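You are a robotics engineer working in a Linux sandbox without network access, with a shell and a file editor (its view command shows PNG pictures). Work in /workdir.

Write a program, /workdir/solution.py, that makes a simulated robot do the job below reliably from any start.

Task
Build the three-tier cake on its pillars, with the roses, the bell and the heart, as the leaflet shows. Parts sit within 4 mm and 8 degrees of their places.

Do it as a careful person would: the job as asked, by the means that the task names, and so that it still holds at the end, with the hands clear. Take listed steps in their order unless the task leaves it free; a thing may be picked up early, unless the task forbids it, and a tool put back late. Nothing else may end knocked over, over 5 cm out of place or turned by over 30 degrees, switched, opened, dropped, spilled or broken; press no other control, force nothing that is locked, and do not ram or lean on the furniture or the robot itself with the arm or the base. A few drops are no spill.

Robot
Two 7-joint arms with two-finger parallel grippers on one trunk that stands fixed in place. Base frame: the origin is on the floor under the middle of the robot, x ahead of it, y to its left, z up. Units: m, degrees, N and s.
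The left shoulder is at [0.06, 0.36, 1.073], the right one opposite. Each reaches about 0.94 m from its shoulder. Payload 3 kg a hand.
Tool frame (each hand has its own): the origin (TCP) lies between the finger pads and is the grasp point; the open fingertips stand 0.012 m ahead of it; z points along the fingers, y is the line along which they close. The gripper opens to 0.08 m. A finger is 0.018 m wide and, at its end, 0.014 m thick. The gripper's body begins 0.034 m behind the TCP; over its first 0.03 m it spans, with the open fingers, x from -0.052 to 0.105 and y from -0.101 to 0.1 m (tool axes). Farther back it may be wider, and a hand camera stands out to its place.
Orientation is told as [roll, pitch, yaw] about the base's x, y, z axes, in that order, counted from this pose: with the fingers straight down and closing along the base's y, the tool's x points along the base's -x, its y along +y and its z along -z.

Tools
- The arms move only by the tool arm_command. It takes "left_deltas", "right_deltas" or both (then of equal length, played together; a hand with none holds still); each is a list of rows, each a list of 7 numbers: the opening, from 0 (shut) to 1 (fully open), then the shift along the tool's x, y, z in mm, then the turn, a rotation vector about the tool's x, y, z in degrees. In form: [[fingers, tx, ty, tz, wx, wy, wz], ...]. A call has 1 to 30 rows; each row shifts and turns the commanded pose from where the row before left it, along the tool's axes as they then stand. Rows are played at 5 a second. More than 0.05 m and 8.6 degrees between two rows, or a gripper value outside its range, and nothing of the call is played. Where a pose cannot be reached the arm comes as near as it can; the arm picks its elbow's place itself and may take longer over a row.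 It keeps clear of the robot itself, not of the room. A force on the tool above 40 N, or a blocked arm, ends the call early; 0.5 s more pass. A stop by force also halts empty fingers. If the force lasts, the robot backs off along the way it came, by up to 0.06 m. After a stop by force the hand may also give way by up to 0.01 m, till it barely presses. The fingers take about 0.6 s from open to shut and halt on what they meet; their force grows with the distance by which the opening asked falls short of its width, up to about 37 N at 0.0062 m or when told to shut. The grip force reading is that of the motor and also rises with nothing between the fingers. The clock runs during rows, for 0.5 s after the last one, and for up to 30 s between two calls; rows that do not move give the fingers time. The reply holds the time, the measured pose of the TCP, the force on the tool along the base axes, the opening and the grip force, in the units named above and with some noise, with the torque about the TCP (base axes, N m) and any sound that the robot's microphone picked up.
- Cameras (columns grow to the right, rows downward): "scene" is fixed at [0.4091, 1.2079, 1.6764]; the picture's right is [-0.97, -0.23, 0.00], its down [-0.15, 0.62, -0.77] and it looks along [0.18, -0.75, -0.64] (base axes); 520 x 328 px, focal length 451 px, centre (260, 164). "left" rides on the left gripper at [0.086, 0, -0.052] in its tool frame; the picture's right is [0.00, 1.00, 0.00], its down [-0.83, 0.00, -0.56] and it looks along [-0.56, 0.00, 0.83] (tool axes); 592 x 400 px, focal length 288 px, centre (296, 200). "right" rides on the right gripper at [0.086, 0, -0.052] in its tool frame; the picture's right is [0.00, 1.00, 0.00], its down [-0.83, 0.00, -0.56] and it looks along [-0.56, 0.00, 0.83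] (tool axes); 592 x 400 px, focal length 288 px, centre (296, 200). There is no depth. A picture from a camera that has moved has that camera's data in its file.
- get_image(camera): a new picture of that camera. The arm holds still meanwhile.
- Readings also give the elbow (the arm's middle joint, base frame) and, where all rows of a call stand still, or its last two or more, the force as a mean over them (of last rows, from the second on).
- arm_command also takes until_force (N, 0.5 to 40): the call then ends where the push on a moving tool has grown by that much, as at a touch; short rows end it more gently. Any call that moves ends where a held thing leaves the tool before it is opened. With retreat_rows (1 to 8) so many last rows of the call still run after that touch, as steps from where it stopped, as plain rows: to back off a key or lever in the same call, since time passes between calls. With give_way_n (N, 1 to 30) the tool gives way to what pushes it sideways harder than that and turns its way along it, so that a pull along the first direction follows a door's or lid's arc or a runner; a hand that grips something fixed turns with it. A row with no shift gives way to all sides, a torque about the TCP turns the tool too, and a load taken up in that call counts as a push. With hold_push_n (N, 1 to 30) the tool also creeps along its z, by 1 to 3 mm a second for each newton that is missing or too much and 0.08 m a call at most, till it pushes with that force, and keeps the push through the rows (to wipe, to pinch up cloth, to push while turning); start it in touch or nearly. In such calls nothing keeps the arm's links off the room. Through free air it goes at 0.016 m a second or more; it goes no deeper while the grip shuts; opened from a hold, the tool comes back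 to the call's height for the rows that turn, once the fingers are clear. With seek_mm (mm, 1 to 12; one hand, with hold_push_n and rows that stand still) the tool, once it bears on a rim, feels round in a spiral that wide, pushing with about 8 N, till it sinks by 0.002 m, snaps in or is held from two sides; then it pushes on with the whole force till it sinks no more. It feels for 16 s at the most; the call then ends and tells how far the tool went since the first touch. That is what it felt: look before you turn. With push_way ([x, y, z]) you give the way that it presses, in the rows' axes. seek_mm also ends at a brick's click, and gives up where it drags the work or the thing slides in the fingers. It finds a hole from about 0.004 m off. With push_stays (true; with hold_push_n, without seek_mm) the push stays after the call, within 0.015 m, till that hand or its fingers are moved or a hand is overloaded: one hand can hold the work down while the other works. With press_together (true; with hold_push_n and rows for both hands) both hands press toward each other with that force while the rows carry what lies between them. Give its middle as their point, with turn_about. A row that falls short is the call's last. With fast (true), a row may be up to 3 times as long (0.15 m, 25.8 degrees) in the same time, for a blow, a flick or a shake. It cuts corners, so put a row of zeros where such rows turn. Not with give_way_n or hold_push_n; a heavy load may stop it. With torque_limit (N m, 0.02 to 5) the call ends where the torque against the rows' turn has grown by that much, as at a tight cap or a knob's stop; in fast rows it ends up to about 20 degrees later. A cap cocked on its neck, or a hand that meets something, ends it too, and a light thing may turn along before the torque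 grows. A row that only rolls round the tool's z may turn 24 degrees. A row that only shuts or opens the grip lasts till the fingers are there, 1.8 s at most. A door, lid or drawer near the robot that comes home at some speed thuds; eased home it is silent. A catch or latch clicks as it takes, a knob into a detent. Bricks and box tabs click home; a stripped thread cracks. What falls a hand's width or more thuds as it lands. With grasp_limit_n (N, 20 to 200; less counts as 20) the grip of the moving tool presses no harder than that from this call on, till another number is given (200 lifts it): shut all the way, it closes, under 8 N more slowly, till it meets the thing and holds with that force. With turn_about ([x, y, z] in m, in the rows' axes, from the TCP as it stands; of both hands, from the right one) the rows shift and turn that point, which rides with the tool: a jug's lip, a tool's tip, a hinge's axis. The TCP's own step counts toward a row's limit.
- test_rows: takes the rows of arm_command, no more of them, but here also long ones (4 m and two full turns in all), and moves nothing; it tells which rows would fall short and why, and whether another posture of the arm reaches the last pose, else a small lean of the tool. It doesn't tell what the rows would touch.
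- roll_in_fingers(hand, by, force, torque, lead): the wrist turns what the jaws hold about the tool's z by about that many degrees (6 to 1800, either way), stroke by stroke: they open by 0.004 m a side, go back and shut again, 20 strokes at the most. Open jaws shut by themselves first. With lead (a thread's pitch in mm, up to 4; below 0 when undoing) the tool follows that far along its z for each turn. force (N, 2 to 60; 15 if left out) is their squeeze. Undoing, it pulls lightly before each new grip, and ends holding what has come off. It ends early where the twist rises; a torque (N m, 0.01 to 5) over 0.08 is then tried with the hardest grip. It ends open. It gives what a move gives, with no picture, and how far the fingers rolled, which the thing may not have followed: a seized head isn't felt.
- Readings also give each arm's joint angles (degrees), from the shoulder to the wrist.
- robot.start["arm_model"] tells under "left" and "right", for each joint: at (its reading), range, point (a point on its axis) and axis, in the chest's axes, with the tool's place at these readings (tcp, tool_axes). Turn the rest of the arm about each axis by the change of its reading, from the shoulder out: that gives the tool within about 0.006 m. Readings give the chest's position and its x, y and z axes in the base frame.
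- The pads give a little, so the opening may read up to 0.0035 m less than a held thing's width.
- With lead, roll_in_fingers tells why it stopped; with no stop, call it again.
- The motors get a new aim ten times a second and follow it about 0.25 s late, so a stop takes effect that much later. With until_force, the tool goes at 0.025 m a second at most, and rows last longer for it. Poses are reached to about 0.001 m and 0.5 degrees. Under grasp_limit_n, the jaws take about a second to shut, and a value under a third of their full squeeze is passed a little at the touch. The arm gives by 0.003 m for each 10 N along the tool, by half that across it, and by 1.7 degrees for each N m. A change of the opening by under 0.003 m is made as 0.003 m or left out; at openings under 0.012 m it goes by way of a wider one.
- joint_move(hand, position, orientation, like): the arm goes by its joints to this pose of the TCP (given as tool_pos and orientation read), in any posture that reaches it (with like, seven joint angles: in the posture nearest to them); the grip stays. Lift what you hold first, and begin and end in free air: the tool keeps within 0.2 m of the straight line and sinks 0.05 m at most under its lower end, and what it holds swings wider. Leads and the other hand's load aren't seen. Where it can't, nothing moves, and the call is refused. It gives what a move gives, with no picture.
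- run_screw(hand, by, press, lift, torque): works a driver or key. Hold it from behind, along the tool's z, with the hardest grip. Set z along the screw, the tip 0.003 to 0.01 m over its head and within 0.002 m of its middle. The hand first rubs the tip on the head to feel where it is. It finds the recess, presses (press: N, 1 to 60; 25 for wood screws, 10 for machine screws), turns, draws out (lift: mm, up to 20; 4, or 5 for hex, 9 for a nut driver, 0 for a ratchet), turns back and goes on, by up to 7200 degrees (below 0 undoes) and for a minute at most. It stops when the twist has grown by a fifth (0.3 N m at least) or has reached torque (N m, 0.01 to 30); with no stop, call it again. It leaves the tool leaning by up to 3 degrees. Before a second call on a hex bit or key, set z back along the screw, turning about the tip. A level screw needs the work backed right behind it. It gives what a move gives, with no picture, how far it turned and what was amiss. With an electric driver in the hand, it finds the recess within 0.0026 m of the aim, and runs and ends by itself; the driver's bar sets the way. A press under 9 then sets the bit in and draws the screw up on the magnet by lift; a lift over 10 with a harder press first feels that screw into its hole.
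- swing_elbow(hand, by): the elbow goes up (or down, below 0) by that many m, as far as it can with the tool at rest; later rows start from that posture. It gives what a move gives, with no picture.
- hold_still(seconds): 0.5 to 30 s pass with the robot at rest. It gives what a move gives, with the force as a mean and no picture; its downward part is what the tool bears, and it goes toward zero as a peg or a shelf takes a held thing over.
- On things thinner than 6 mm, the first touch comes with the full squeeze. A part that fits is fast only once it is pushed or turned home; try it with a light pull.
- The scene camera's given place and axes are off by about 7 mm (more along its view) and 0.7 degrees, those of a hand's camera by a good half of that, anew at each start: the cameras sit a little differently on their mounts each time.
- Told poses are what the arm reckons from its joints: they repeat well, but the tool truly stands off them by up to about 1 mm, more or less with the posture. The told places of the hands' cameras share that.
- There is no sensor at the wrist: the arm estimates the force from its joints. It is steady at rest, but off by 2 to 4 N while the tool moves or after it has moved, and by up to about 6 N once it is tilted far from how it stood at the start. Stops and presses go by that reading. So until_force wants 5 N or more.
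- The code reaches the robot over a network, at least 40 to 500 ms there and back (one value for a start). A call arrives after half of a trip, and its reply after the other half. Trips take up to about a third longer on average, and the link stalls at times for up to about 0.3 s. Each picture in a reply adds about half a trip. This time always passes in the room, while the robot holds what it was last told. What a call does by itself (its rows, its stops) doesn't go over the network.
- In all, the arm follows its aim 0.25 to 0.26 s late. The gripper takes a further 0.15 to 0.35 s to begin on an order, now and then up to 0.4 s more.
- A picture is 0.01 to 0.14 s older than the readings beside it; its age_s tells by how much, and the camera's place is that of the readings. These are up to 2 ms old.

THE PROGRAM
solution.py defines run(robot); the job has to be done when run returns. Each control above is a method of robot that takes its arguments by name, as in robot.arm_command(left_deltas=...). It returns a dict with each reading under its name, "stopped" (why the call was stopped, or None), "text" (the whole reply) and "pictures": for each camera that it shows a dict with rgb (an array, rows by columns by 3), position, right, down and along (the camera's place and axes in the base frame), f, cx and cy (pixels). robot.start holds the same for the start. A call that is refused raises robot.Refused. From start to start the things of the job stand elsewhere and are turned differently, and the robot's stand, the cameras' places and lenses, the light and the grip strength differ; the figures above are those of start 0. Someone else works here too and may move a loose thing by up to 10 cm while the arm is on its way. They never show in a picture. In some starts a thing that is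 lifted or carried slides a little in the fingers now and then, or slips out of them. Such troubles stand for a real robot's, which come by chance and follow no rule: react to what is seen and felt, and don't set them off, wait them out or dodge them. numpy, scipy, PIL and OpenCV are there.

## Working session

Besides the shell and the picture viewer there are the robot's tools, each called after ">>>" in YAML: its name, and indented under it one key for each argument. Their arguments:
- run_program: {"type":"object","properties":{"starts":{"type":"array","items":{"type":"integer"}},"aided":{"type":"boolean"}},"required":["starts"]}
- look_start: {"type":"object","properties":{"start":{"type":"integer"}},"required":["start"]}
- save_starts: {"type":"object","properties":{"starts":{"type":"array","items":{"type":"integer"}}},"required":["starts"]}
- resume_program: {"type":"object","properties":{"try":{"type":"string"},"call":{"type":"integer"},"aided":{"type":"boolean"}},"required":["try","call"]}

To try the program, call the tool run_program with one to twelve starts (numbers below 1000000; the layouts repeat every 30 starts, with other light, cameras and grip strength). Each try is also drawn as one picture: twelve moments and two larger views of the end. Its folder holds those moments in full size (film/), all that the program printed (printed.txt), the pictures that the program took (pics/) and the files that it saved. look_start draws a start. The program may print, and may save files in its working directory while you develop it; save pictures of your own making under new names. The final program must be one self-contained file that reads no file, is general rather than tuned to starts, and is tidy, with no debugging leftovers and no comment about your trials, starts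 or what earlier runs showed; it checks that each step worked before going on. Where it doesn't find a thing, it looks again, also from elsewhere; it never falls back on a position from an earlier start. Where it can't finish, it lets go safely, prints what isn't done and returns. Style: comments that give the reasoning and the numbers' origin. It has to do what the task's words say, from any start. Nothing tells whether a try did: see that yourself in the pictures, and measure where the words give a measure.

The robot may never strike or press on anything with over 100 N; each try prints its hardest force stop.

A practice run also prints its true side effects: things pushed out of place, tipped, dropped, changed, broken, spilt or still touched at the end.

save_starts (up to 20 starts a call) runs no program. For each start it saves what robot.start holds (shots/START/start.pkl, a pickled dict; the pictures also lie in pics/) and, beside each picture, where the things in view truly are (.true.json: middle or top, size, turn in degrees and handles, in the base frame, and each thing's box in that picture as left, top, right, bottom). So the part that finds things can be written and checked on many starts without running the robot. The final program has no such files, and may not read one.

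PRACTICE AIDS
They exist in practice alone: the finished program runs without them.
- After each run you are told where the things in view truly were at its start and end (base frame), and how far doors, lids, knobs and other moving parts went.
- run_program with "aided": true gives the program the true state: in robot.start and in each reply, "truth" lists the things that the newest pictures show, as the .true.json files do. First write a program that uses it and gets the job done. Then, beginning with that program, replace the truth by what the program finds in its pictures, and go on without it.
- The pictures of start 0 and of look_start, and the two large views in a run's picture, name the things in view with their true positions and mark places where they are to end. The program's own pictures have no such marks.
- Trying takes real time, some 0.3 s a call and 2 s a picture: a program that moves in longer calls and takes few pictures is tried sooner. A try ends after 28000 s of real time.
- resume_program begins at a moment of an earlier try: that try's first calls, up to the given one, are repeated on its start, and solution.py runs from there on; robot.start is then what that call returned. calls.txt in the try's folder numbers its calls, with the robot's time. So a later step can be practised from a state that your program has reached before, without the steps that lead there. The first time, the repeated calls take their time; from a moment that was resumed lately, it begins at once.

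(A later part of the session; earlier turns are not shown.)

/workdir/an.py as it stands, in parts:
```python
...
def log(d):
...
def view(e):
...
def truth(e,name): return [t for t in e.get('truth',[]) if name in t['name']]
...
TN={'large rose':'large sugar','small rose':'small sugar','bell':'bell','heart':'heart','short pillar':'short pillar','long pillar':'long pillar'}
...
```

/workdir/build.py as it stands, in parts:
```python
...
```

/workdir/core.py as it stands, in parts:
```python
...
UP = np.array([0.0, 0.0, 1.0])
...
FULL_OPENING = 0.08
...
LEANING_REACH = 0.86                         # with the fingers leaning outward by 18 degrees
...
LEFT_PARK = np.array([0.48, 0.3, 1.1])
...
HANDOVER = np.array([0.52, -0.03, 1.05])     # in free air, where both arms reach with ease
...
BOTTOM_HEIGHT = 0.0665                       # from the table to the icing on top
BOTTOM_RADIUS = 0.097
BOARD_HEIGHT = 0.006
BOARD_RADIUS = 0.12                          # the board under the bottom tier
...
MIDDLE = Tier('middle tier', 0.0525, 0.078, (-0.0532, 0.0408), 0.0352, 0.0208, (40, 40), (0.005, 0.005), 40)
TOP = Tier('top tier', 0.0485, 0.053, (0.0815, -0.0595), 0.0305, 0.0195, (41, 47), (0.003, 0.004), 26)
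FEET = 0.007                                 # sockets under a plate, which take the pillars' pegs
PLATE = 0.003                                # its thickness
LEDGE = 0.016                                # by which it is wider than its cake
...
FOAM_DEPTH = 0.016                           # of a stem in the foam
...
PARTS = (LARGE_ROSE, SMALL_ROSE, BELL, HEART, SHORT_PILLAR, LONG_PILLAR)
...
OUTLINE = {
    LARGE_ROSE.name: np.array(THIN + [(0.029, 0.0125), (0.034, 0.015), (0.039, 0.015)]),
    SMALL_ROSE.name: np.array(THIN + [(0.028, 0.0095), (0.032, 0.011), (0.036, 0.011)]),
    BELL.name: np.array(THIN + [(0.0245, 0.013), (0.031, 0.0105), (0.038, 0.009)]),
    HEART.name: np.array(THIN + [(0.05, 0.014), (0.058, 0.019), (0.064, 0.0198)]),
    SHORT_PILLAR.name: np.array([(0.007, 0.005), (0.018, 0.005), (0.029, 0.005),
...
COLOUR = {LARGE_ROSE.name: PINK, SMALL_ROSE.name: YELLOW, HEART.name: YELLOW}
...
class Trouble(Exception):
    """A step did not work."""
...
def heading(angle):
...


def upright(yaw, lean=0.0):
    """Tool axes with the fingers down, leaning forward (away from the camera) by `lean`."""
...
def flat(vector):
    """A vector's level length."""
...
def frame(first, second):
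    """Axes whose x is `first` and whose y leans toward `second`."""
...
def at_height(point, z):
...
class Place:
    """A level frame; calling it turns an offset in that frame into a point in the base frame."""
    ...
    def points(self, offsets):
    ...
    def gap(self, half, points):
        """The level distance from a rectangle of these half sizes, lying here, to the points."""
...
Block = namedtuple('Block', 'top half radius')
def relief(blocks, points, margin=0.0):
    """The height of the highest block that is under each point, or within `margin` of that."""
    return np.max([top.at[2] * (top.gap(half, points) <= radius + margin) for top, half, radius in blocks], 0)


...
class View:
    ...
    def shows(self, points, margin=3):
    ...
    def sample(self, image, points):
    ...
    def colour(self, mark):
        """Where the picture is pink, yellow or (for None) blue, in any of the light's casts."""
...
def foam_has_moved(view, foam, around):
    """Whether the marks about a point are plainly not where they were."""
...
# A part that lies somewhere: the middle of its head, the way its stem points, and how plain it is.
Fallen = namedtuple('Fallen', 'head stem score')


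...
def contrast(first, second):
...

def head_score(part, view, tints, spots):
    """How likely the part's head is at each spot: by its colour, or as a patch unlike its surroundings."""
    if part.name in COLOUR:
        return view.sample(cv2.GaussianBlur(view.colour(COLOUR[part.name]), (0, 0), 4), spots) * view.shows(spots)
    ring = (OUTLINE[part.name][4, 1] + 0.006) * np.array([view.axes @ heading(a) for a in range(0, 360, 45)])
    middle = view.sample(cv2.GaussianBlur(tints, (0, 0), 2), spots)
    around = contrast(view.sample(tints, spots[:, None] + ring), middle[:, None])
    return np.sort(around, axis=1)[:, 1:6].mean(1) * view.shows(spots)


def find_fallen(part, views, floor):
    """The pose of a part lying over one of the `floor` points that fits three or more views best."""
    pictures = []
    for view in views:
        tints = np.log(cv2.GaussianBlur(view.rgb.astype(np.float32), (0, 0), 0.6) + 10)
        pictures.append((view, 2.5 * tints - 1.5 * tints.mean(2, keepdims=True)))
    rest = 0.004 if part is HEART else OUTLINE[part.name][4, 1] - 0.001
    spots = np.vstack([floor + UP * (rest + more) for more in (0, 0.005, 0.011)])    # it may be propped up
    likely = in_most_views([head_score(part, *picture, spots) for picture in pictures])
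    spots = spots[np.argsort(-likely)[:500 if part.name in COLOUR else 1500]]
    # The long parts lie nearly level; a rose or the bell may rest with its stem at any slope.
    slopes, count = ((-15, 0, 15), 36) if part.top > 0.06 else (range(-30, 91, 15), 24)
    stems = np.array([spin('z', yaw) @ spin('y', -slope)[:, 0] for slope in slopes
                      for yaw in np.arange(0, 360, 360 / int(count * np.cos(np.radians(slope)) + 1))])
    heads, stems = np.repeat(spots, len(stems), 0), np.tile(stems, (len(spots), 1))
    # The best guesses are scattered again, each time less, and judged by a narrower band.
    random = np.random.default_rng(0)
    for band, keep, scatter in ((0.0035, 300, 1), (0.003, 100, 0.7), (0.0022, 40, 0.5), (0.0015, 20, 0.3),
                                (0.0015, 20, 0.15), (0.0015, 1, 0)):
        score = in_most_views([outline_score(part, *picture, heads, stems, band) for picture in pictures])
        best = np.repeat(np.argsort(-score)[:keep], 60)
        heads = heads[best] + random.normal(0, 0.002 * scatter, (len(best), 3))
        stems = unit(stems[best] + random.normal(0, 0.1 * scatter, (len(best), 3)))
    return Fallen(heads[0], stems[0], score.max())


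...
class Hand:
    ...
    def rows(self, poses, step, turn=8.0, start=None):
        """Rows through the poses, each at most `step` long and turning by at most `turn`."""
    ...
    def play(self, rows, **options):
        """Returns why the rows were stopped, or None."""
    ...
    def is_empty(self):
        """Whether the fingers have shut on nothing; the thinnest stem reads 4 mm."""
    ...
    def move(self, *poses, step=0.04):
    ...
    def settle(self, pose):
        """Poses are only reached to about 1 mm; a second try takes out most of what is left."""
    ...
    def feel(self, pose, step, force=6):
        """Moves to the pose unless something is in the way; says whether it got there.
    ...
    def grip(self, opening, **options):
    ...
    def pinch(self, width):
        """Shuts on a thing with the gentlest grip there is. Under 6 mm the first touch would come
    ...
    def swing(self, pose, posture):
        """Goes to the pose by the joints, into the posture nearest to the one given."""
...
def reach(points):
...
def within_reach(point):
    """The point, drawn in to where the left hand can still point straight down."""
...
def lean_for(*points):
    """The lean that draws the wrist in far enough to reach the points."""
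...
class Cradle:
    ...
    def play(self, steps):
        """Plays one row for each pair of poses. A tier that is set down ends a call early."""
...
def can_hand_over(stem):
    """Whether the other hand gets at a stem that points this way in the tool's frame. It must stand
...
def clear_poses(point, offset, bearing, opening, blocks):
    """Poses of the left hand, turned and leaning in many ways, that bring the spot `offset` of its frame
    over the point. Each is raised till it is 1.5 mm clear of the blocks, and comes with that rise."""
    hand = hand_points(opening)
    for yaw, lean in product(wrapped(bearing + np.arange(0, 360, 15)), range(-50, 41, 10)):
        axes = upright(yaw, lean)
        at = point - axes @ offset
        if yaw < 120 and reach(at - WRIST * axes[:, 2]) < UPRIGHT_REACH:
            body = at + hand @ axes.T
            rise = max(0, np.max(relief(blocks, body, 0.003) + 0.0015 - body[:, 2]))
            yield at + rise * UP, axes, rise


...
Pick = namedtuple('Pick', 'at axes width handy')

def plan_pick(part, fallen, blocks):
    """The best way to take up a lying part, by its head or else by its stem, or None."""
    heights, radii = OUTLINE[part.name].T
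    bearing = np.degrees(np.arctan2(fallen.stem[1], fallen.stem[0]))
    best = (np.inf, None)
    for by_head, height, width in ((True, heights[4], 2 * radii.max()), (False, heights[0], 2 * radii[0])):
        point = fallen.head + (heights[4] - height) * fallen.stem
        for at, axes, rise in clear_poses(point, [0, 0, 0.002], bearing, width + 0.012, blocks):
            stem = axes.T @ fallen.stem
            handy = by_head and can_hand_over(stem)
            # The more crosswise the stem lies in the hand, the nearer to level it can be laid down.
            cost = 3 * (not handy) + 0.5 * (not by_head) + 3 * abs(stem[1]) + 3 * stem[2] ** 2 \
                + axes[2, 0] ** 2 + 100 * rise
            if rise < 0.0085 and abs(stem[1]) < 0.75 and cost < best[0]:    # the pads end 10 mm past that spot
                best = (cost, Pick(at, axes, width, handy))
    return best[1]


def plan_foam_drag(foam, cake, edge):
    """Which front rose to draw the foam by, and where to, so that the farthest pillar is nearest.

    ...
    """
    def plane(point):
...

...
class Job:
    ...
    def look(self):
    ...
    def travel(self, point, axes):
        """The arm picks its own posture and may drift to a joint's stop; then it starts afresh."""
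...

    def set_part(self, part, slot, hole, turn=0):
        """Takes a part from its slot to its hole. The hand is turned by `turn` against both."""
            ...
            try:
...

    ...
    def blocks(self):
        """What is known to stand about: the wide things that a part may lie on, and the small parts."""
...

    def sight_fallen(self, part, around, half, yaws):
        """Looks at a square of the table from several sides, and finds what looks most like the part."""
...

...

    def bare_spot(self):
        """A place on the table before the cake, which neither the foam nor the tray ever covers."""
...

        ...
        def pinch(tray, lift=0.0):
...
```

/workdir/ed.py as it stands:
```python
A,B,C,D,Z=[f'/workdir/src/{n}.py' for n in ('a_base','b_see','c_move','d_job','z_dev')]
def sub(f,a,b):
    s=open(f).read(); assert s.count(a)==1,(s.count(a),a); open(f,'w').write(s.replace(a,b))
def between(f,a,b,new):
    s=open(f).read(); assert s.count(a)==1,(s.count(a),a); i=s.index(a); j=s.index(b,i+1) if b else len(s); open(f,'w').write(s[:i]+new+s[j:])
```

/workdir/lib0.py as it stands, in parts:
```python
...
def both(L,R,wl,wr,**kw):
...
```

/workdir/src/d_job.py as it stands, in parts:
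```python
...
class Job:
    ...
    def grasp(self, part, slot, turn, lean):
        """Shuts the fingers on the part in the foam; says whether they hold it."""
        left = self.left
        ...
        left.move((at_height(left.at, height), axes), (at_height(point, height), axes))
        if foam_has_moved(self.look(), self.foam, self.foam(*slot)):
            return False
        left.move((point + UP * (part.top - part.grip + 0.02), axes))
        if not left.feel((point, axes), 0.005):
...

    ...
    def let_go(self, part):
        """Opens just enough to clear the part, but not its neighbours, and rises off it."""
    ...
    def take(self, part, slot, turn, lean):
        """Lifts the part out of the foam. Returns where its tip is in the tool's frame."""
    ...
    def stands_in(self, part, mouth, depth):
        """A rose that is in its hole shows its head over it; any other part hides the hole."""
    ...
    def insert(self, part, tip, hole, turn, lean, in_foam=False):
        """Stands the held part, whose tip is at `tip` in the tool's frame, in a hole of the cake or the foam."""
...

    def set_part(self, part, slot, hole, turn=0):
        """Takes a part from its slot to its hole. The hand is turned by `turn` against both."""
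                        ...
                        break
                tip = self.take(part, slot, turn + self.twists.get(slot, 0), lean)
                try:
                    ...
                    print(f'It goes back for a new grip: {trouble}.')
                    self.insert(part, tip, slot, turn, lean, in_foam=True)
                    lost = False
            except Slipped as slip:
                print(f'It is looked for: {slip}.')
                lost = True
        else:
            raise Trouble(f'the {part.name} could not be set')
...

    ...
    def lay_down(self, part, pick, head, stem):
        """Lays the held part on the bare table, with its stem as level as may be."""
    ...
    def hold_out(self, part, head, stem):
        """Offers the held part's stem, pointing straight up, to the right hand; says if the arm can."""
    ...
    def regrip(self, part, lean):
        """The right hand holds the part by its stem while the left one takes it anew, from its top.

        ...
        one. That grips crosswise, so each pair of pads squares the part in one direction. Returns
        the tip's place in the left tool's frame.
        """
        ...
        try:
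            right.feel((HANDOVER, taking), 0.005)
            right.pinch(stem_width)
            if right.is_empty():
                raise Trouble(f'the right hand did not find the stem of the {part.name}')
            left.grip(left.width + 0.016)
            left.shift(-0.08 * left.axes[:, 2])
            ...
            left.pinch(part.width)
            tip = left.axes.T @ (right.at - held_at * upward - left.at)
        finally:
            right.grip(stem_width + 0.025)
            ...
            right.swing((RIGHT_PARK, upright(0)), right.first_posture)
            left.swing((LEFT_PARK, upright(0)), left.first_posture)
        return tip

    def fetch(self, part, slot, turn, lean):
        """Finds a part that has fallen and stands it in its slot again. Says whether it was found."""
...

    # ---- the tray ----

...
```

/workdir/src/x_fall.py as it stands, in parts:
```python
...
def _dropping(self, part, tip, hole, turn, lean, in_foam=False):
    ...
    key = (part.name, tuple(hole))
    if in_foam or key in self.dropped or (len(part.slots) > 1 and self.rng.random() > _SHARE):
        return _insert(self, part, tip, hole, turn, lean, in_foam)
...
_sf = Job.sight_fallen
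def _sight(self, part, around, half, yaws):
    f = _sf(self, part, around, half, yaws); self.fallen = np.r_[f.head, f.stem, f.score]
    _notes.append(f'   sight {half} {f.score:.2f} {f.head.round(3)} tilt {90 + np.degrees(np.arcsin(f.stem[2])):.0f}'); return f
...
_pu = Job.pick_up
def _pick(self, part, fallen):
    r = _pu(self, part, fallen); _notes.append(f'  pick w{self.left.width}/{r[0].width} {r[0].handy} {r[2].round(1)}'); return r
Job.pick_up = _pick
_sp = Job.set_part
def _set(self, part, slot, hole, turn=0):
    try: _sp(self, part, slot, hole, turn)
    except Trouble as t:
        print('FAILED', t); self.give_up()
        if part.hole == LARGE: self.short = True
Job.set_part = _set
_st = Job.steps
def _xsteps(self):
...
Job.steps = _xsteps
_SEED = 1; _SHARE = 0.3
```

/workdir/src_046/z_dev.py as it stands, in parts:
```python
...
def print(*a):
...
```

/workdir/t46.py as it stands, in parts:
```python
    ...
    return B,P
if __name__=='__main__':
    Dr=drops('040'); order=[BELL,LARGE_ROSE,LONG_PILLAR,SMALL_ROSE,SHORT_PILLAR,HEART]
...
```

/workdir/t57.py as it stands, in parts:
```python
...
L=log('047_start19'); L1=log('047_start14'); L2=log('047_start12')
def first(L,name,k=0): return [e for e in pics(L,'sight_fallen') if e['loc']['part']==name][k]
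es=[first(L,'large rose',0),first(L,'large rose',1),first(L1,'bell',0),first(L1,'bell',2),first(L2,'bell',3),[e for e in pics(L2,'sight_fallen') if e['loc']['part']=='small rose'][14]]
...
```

View /workdir/v/a.png

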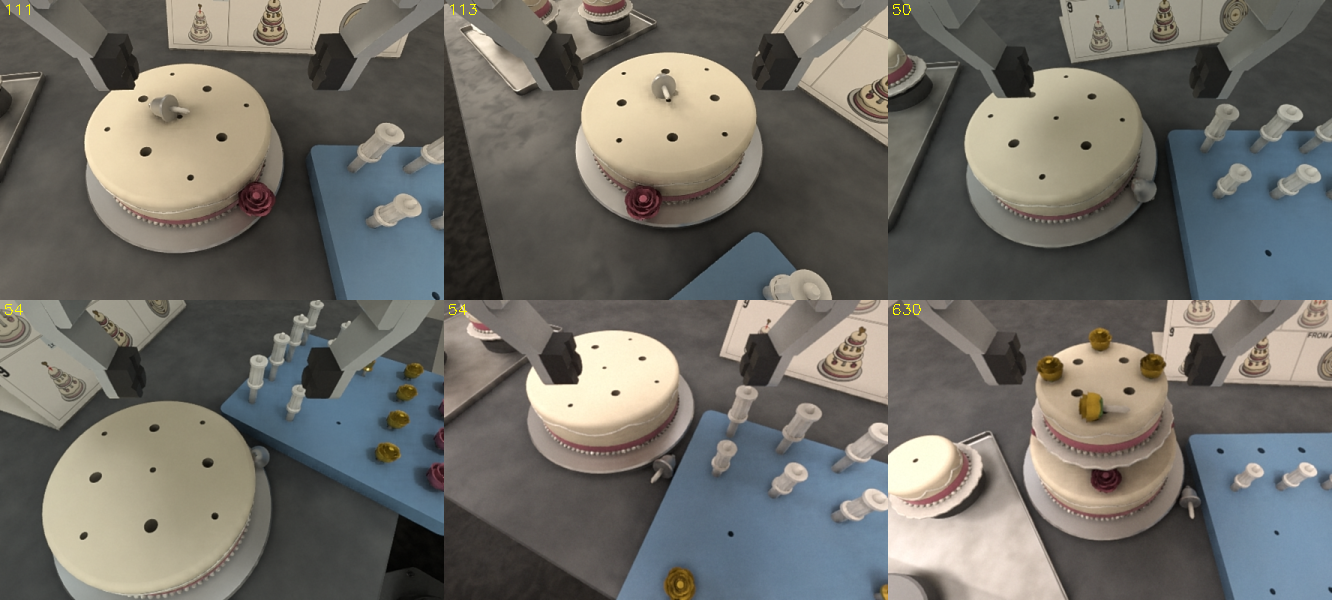

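```bash
cd /workdir && nproc && cat > t58.py <<'E'
# replays the logged sight_fallen calls
from an import *
import sys
from multiprocessing import Pool
PN={p.name:p for p in PARTS}
def cases(d):
    L=log(d); seen=[]; grp=[]; out=[]
    for i,e in enumerate(L):
        lo=e.get('loc',{})
        if 'set_part' in e['stack'] and 'slot' in lo:
            k=(lo['part'],tuple(lo['slot']),tuple(lo['hole']),)
            if k not in [s[0] for s in seen]: seen.append((k,e['state']['cake'][0][2]))
        if 'sight_fallen' in e['stack'] and e['pics']:
            grp.append(e); f=L[i+1]['state'].get('fallen') if i+1<len(L) else None
            if f is not None and not np.array_equal(f,e['state'].get('fallen')):
                out.append((d,grp,list(seen),f,[t for g in L[max(0,i-12):i+1] for t in truth(g,TN[lo['part']]) if t['tilt']>8])); grp=[]
    return out
def job_of(st,seen):
    j=Job.__new__(Job); j.cake,j.foam,j.tray=[Place(*st[k]) for k in('cake','foam','tray')]; j.table,j.edge=st['table'],st['edge']
    j.waiting=[(p,s) for p in PARTS for s in p.slots if (p.name,tuple(s)) not in [k[0][:2] for k in seen]]
    z0=j.table+BOTTOM_HEIGHT; j.built=[((0,0),j.table+BOARD_HEIGHT,BOARD_RADIUS),((0,0),z0,BOTTOM_RADIUS)]
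    for tier in (MIDDLE,TOP):
        if j.cake.at[2]>z0+0.02:
            z0+=tier.storey; j.built+=[((0,0),z0+FEET+PLATE,tier.plate),((0,0),z0+tier.height,tier.plate-LEDGE)]; z0+=tier.height
    for (n,s,h),z in seen[:-1]: j.built.append((h,z+PN[n].top-PN[n].depth,PN[n].width/2))
    return j
def one(c):
    d,grp,seen,f,ts=c; part=PN[grp[0]['loc']['part']]; j=job_of(grp[0]['state'],seen); views=[view(e) for e in grp]
    it=iter(views); j.look=lambda:next(it); j.travel=lambda *a:None
    big=len(grp)==3; p,R,_=grp[0]['hand']
    around=p+0.04*heading(0) if big else f[:3]
    g=j.sight_fallen(part,around,0.15 if big else 0.02,[0]*len(grp),[])
    t=min(ts,key=lambda t:np.linalg.norm(t['centre']-g.head),default=None)
    pk=plan_pick(part,g,sum(j.blocks(),[]),[]) if not big and g.score>0.36 else '-'
    return f"{d[9:]:2} {grp[0]['n']:4} {part.name[:7]:7} {len(grp)} old {f[6]:.2f} new {g.score:.2f} {(g.head*1000).round().astype(int)} t{90+np.degrees(np.arcsin(g.stem[2])):.0f} "+(f"true {(np.array(t['centre'])*1000).round().astype(int)} t{t['tilt']}" if t else '')+('' if isinstance(pk,str) else f" pick {pk and (pk.width,pk.handy)}")
if __name__=='__main__':
    C=[]
    for a in sys.argv[1:]:
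        d,*ns=a.split(':'); cs=cases(d.replace('_','_start'))
        C+=[c for c in cs if any(int(n.split('-')[0])<=c[1][0]['n']<=int(n.split('-')[1]) for n in ns)]
    with Pool(4) as p:
        for o in p.imap(one,C): print(o)
E
cat > e48.py <<'E'
from ed import *
# detector: parts may also lean upright against something
sub(B,'''    spots = np.vstack([floor + UP * (rest + more) for more in (0, 0.005, 0.011)])    # it may be propped up
''','''    # A short part may rest with its stem at any slope, or lean on something; the long ones lie nearly level.
    slopes, count, rises = ((-15, 0, 15), 36, (0, 0.005, 0.011)) if part.top > 0.06 else \\
        (range(-75, 91, 15), 24, (0, 0.005, 0.011, 0.017))
    spots = np.vstack([floor + UP * (rest + rise) for rise in rises])
''')
sub(B,'''    # The long parts lie nearly level; a rose or the bell may rest with its stem at any slope.
    slopes, count = ((-15, 0, 15), 36) if part.top > 0.06 else (range(-30, 91, 15), 24)
''','')
between(C,'def plan_pick(','def plan_foam_drag','''def plan_pick(part, fallen, blocks, missed):
    """The best way to take up a lying part, by its head or else by its stem, that is unlike the
    picks that have missed it; or None."""
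    heights, radii = OUTLINE[part.name].T
    bearing = np.degrees(np.arctan2(fallen.stem[1], fallen.stem[0]))
    best = (np.inf, None)
    for by_head, height, width in ((True, heights[4], 2 * radii.max()), (False, heights[0], 2 * radii[0])):
        point = fallen.head + (heights[4] - height) * fallen.stem
        for at, axes, rise in clear_poses(point, [0, 0, 0.002], bearing, width + 0.012, blocks):
            stem = axes.T @ fallen.stem
            handy = by_head and fallen.score > PLAIN and can_hand_over(stem)
            # The more crosswise the stem lies in the hand, the nearer to level it can be laid down.
            cost = 3 * (not handy) + 0.5 * (not by_head) + 3 * abs(stem[1]) + 3 * stem[2] ** 2 \\
                + axes[2, 0] ** 2 + 100 * rise
            if rise < 0.0085 and abs(stem[1]) < 0.75 and cost < best[0] and not any(    # the pads end 10 mm past it
                    flat(pick.at - at) < 0.015 and np.linalg.norm(pick.axes - axes) < 0.6 for pick in missed):
                best = (cost, Pick(at, axes, width, handy))
    return best[1]


''')
sub(B,'''Fallen = namedtuple('Fallen', 'head stem score')
''','''# A part in full view scores 0.5 to 0.6; half hidden or on the icing about 0.4, as chance patterns may.
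Fallen = namedtuple('Fallen', 'head stem score')
FAINT, PLAIN = 0.36, 0.47
''')
between(D,'    def sight_fallen(','    def bare_spot','''    def sight_fallen(self, part, around, half, yaws, ruled_out):
        """Looks at a square of the table from several sides, and finds what looks most like the part."""
        views, height = [], max(self.table + 0.18, self.cake.at[2] + 0.075)
        for yaw in yaws:
            self.travel(within_reach(at_height(around - 0.04 * heading(yaw), height)), upright(yaw))
            views.append(self.look())
        wide, small = self.blocks()
        floor = Place(around, 0).points(list(product(np.arange(-half, half, 0.003), repeat=2)))
        floor[:, 2] = relief(wide, floor, 0.006)    # a head may hang over an edge
        # Beyond the hand's reach stands the leaflet, whose drawings look like the parts.
        free = (floor[:, 2] > 0) & (relief(small + ruled_out + wide, floor) <= floor[:, 2]) \\
            & (reach(floor) < LEANING_REACH)
        if not free.any():
            return Fallen(around, UP, 0)
        fallen = find_fallen(part, views, floor[free])
        fallen.head[2] = max(fallen.head[2], relief(wide, fallen.head) + 0.0045)    # the heart lies lowest
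        return fallen

    def search(self, part, around, ruled_out):
        """Looks for a lying part about a point, then all round the cake. Each find is judged again
        from other sides."""
        finds = []
        for middle in (around, self.foam.at, self.cake(-0.1, 0.05), self.cake(0.08, -0.12)):
            guess = self.sight_fallen(part, middle, 0.15, (0, 55, -55), ruled_out)
            if guess.score > 0.9 * FAINT:
                finds.append(self.sight_fallen(part, guess.head, 0.02, (25, -25, -85, 85), ruled_out))
                if finds[-1].score > PLAIN:
                    break
        if not any(fallen.score > FAINT for fallen in finds):
            raise Trouble(f'the {part.name} was not found where the fingers can get at it')
        return max(finds, key=lambda fallen: fallen.score)

    def pick_up(self, part, fallen, pick):
        """Takes up a lying part. Returns its head and stem in the tool's frame, or None."""
        left = self.left
        left.opening = pick.width + 0.012
        self.travel(pick.at + 0.045 * UP, pick.axes)
        left.settle((pick.at + 0.03 * UP, pick.axes))
        left.feel((pick.at, pick.axes), 0.003, 5)
        left.pinch(pick.width)
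        held = left.axes.T @ (fallen.head - left.at), left.axes.T @ fallen.stem
        self.hanging = part.top
        left.play(left.rows([(left.at + 0.06 * UP, left.axes)], 0.008))
        return None if left.is_empty() else held

''')
E
python3 e48.py && python3 build.py x=fall && time python3 t58.py 046_1:40-90 047_19:40-60:105-125 047_14:45-62 047_12:45-62:600-640 047_10:200-270 046_0:40-62 046_3:40-62 2>&1 | cut -c1-150
```

```text
2
1    48 bell    3 old 0.34 new 0.35 [664 108 770] t41 
1    54 bell    4 old 0.35 new 0.43 [669  91 769] t18  pick (np.float64(0.026), np.False_)
1    62 bell    3 old 0.42 new 0.38 [632 -10 785] t153 
1    68 bell    4 old 0.36 new 0.38 [626 -13 791] t164  pick (np.float64(0.026), np.False_)
1    76 bell    3 old 0.33 new 0.34 [690 398 847] t112 
1    82 bell    4 old 0.35 new 0.41 [668  89 774] t17  pick (np.float64(0.026), np.False_)
1    90 bell    3 old 0.41 new 0.36 [687  95 769] t150 
19   50 bell    3 old 0.41 new 0.41 [746 218 819] t105 
19   56 bell    4 old 0.40 new 0.40 [747 218 818] t105  pick (np.float64(0.026), np.False_)
19  111 large r 3 old 0.36 new 0.42 [655 131 760] t21 
19  117 large r 4 old 0.39 new 0.41 [653 147 759] t93  pick (np.float64(0.005), False)
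19  125 large r 3 old 0.26 new 0.26 [463 -61 784] t118 
14   50 bell    3 old 0.44 new 0.44 [709 109 757] t107 
14   56 bell    4 old 0.37 new 0.38 [704 120 776] t104  pick (np.float64(0.026), np.False_)
12   48 bell    3 old 0.55 new 0.55 [659 110 756] t89 
12   54 bell    4 old 0.56 new 0.56 [659 110 755] t94  pick (np.float64(0.005), False)
12  630 small r 3 old 0.40 new 0.40 [670 231 910] t89 
12  636 small r 4 old 0.41 new 0.43 [643 225 877] t47  pick (np.float64(0.022), np.False_)
10  237 long pi 3 old 0.51 new 0.51 [714 200 818] t90 true [720 179 817] t90
10  243 long pi 4 old 0.52 new 0.52 [713 202 818] t91 true [720 179 817] t90 pick None
0    48 bell    3 old 0.41 new 0.40 [727 227 817] t126 
0    54 bell    4 old 0.40 new 0.40 [725 232 820] t114  pick (np.float64(0.026), np.False_)
3    47 bell    3 old 0.39 new 0.35 [727 161 822] t29 
3    53 bell    4 old 0.42 new 0.42 [739 177 821] t120  pick (np.float64(0.026), np.False_)
real	1m35.119s
user	2m49.419s
sys	0m14.492s
```

```bash
cd /workdir && cat > e49.py <<'E'
from ed import *
between(B,'def head_score(','def find_fallen','''def head_score(part, view, tints, spots):
    """How likely the part's head is at each spot: by its colour, which must fill more than the cake's
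    ribbon does, or as a patch unlike its surroundings."""
    if part.name in COLOUR:
        return view.sample(cv2.GaussianBlur(view.colour(COLOUR[part.name]), (0, 0), 7), spots) * view.shows(spots)
    ring = (OUTLINE[part.name][4, 1] + 0.006) * np.array([view.axes @ heading(a) for a in range(0, 360, 45)])
    middle = view.sample(cv2.GaussianBlur(tints, (0, 0), 2), spots)
    around = contrast(view.sample(tints, spots[:, None] + ring), middle[:, None])
    return np.sort(around, axis=1)[:, 1:6].mean(1) * view.shows(spots)


''')
sub(B,'''    spots = spots[np.argsort(-likely)[:500 if part.name in COLOUR else 1500]]
''','''    spots = spots[np.argsort(-likely)[:100 if part.name in COLOUR else 1000]]
''')
sub(D,'''        free = (floor[:, 2] > 0) & (relief(small + ruled_out + wide, floor) <= floor[:, 2]) \\
            & (reach(floor) < LEANING_REACH)
''','''        free = (floor[:, 2] > relief(small + ruled_out, floor, 0.008)) & (reach(floor) < LEANING_REACH)
''')
sub(C,'handy = by_head and fallen.score > PLAIN and can_hand_over(stem)','handy = by_head and can_hand_over(stem) and fallen.score > PLAIN')
sub(A,'''    return np.max([top.at[2] * (top.gap(half, points) <= radius + margin) for top, half, radius in blocks], 0)''','''    return np.max([top.at[2] * (top.gap(half, points) <= radius + margin) for top, half, radius in blocks], 0)''')
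E
python3 e49.py && python3 build.py x=fall && time python3 t58.py 046_1:40-90 047_19:105-125:280-420 047_12:500-640 046_0:130-145 046_3:590-620:830-900 2>&1 | cut -c1-150 | sed 's/np.float64//'
```

```text
1    48 bell    3 old 0.34 new 0.35 [664 108 770] t41 
1    54 bell    4 old 0.35 new 0.43 [669  91 769] t18  pick ((0.026), np.False_)
1    62 bell    3 old 0.42 new 0.41 [650   8 790] t131 
1    68 bell    4 old 0.36 new 0.33 [639  -4 792] t153 
1    76 bell    3 old 0.33 new 0.33 [692 400 846] t111 
1    82 bell    4 old 0.35 new 0.41 [668  89 774] t17  pick ((0.026), np.False_)
1    90 bell    3 old 0.41 new 0.37 [684  99 776] t168 
19  111 large r 3 old 0.36 new 0.41 [655 131 760] t20 
19  117 large r 4 old 0.39 new 0.36 [660 121 764] t74  pick None
19  125 large r 3 old 0.26 new 0.26 [459 -29 777] t120 
19  286 large r 3 old 0.33 new 0.30 [679 114 816] t154 
19  326 large r 3 old 0.31 new 0.31 [ 466 -132  789] t49 
19  332 large r 3 old 0.26 new 0.26 [459 -29 775] t112 
19  338 large r 3 old 0.36 new 0.37 [660 132 777] t105 
19  344 large r 4 old 0.43 new 0.43 [650 138 773] t44  pick ((0.03), np.False_)
19  352 large r 3 old 0.32 new 0.26 [680 116 816] t155 
19  403 large r 3 old 0.35 new 0.35 [655 130 779] t122 true [591 152 763] t171
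19  409 large r 4 old 0.42 new 0.39 [651 125 777] t33 true [591 156 761] t180 pick ((0.03), np.False_)
19  417 large r 3 old 0.27 new 0.27 [ 459 -124  779] t103 true [591 156 761] t180
12  528 small r 3 old 0.56 new 0.56 [607  -3 769] t175 true [606  -2 780] t180
12  534 small r 4 old 0.55 new 0.55 [606  -2 769] t179 true [606  -2 780] t180 pick ((0.005), False)
12  554 small r 3 old 0.58 new 0.58 [554 165 754] t69 true [552 164 754] t99
12  560 small r 4 old 0.58 new 0.58 [554 165 754] t65 true [547 162 748] t71 pick ((0.022), np.True_)
12  630 small r 3 old 0.40 new 0.40 [671 231 908] t91 
12  636 small r 4 old 0.41 new 0.39 [671 232 909] t79  pick ((0.022), np.False_)
3   608 small r 3 old 0.58 new 0.58 [781 163 907] t85 true [775 154 905] t83
3   614 small r 4 old 0.57 new 0.57 [777 164 912] t74 true [775 154 905] t83 pick ((0.022), np.True_)
3   840 heart   3 old 0.55 new 0.56 [766  76 763] t103 
3   846 heart   4 old 0.58 new 0.58 [768  77 761] t107  pick ((0.005), False)
3   865 heart   3 old 0.59 new 0.59 [561 141 745] t97 
3   871 heart   4 old 0.59 new 0.59 [559 141 745] t96  pick ((0.005), False)
3   890 heart   3 old 0.59 new 0.59 [555 138 747] t94 
3   896 heart   4 old 0.58 new 0.58 [553 138 747] t93  pick ((0.0396), np.True_)
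real	0m56.781s
user	1m45.585s
sys	0m4.508s
```

```bash
cd /workdir && cat > e50.py <<'E'
from ed import *
between(C,'def plan_pick(','def plan_foam_drag','''def plan_pick(part, fallen, blocks, missed):
    """The best way to take up a lying part, by its head or else by its stem, that is unlike the picks
    that have missed it; or None. Of a part that is seen only faintly, just the head's place is sure."""
    heights, radii = OUTLINE[part.name].T
    bearing, plain = np.degrees(np.arctan2(fallen.stem[1], fallen.stem[0])), fallen.score > PLAIN
    best = (np.inf, None)
    for by_head, height, width in ((True, heights[4], 2 * radii.max()), (False, heights[0], 2 * radii[0])):
        point = fallen.head + (heights[4] - height) * fallen.stem
        for at, axes, rise in clear_poses(point, [0, 0, 0.002], bearing, width + 0.012, blocks):
            stem = axes.T @ fallen.stem
            handy = by_head and plain and can_hand_over(stem)
            # The pads end 10 mm past the point. The more crosswise the stem lies in the hand, the
            # nearer to level it can be laid down.
            grips = rise < 0.0085 and (abs(stem[1]) < 0.75 if plain else by_head)
            tried = any(flat(pick.at - at) < 0.015 and np.linalg.norm(pick.axes - axes) < 0.6 for pick in missed)
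            cost = 3 * (not handy) + 0.5 * (not by_head) + 3 * abs(stem[1]) + 3 * stem[2] ** 2 \\
                + axes[2, 0] ** 2 + 100 * rise
            if grips and not tried and cost < best[0]:
                best = (cost, Pick(at, axes, width, handy))
    return best[1]


''')
sub(C,'relief(blocks, body, 0.003)','relief(blocks, body, 0.004)')
between(D,'''        if foam_has_moved(self.look(), self.foam, self.foam(*slot)):''','''        left.move((point + UP * (part.top - part.grip + 0.02), axes))''','''        return not foam_has_moved(self.look(), self.foam, self.foam(*slot)) and self.shut_on(part, point, axes)

    def shut_on(self, part, point, axes):
        """Comes down on a part that stands and shuts the fingers; says whether they hold it."""
        left = self.left
''')
sub(D,'''"""Shuts the fingers on the part in the foam; says whether they hold it."""''','''"""Grips the part in the foam, unless that has been moved; says whether the fingers hold it."""''')
between(D,'    def set_part(','                tip = self.take(','''    def has_fallen_in(self, part, bed, hole, depth, turn, lean):
        """Whether a lost part has dropped straight into this hole: it must be seen and felt there."""
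        point, axes = bed(*hole, max(part.grip - depth, 0.015)), upright(bed.yaw + turn, lean)
        over = point + UP * (part.top - part.grip + 0.03)
        self.left.opening, self.hanging = part.width + 0.018, 0.012
        self.travel(over, axes)
        if not self.stands_in(part, bed(*hole), depth):
            return False
        self.travel(over, axes)
        felt = self.shut_on(part, point, axes)
        self.let_go(part)
        return felt

    def set_part(self, part, slot, hole, turn=0):
        """Takes a part from its slot to its hole. The hand is turned by `turn` against both."""
        lean, lost_at = lean_for(self.foam(*slot), self.cake(*hole)), None
        self.waiting.remove((part, slot))
        for _ in range(5):
            try:
                if lost_at is not None:
                    if self.has_fallen_in(part, self.cake, hole, part.depth, turn, lean):
                        break
                    if not self.has_fallen_in(part, self.foam, slot, FOAM_DEPTH, turn, lean):
                        self.fetch(part, lost_at, slot, turn, lean)
                    lost_at = None
''')
sub(D,'''                    self.insert(part, tip, slot, turn, lean, in_foam=True)
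                    lost = False
''','''                    self.insert(part, tip, slot, turn, lean, in_foam=True)
''')
sub(D,'                lost = True\n','                lost_at = self.left.at\n')
sub(D,'''            right.feel((HANDOVER, taking), 0.005)
            right.pinch(stem_width)
            if right.is_empty():
                raise Trouble(f'the right hand did not find the stem of the {part.name}')
''','''            for deeper in (0, 0.012, -0.012):    # the part may have rolled when it was taken up
                right.grip(stem_width + 0.025)
                right.feel((HANDOVER + deeper * heading(90), taking), 0.005)
                right.pinch(stem_width)
                if not right.is_empty():
                    break
            else:
                return None
''')
sub(D,'''            tip = left.axes.T @ (right.at - held_at * upward - left.at)
        finally:''','''            return left.axes.T @ (right.at - held_at * upward - left.at)
        finally:''')
sub(D,'''            left.swing((LEFT_PARK, upright(0)), left.first_posture)
        return tip
''','''            left.swing((LEFT_PARK, upright(0)), left.first_posture)
''')
sub(D,"the tip's place in the left tool's frame.","the tip's place in the left tool's frame, or None if the right hand did not find the stem.")
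between(D,'    def fetch(','    # ---- the tray','''    def fetch(self, part, around, slot, turn, lean):
        """Finds a part that has fallen near a point and stands it in its slot again. One that can't
        be handed over as it was taken up is first laid on the bare table."""
        missed, ruled_out = [], []
        for _ in range(8):
            self.left.grip(FULL_OPENING)
            self.hanging = 0.012
            fallen = self.search(part, around, ruled_out)
            around, pick = fallen.head, plan_pick(part, fallen, sum(self.blocks(), []), missed)
            held = pick and self.pick_up(part, fallen, pick)
            if held:
                tip = self.regrip(part, lean) if pick.handy and self.hold_out(part, *held) else None
                if tip is not None:
                    self.insert(part, tip, slot, turn, lean, in_foam=True)
                    return
                around = self.lay_down(part, pick, *held)
            elif pick and (fallen.score > PLAIN or not any(flat(old.at - around) < 0.02 for old in missed)):
                missed.append(pick)
            else:
                ruled_out.append(Block(Place(around, 0), 0, 0.01))
        raise Trouble(f'the {part.name} could not be fetched')

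''')
X='/workdir/src/x_fall.py'
sub(X,'''def _sight(self, part, around, half, yaws):
    f = _sf(self, part, around, half, yaws);''','''def _sight(self, part, around, half, yaws, r):
    f = _sf(self, part, around, half, yaws, r);''')
between(X,'def _pick(','Job.pick_up = _pick','''def _pick(self, part, fallen, pick):
    r = _pu(self, part, fallen, pick); _notes.append(f'  pick w{self.left.width}/{pick.width} {pick.handy} {(pick.axes.T @ fallen.stem).round(1)} {bool(r)}'); return r
''')
between(X,'_sp = Job.set_part','_st = Job.steps','''_sp = Job.set_part
def _set(self, part, slot, hole, turn=0):
    try: _sp(self, part, slot, hole, turn)
    except Trouble as t:
        print('FAILED', t); raise
Job.set_part = _set
''')
sub(X,"_SEED = 1; _SHARE = 0.3","_SEED = 2; _SHARE = 0.3")
sub(X,"(len(part.slots) > 1 and self.rng.random() > _SHARE)","self.rng.random() > _SHARE")
E
python3 e50.py && python3 build.py x=fall && sed -n '/    def grasp/,/    def holds/p' src/d_job.py
```

```text
    def grasp(self, part, slot, turn, lean):
        """Grips the part in the foam, unless that has been moved; says whether the fingers hold it."""
        left = self.left
        point, axes = self.foam(*slot, part.grip - FOAM_DEPTH), upright(self.foam.yaw + turn, lean)
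        left.opening = part.width + 0.018
        height = self.foam.at[2] + LONG_PILLAR.top - FOAM_DEPTH + 0.035
        left.move((at_height(left.at, height), axes), (at_height(point, height), axes))
        return not foam_has_moved(self.look(), self.foam, self.foam(*slot)) and self.shut_on(part, point, axes)

    def shut_on(self, part, point, axes):
        """Comes down on a part that stands and shuts the fingers; says whether they hold it."""
        left = self.left
        left.move((point + UP * (part.top - part.grip + 0.02), axes))
        if not left.feel((point, axes), 0.005):
            return False
        if not left.is_at((point, axes), 0.0008):
            left.move((point, axes))
        left.pinch(part.width)
        return self.holds(part)

    def holds(self, part):
```

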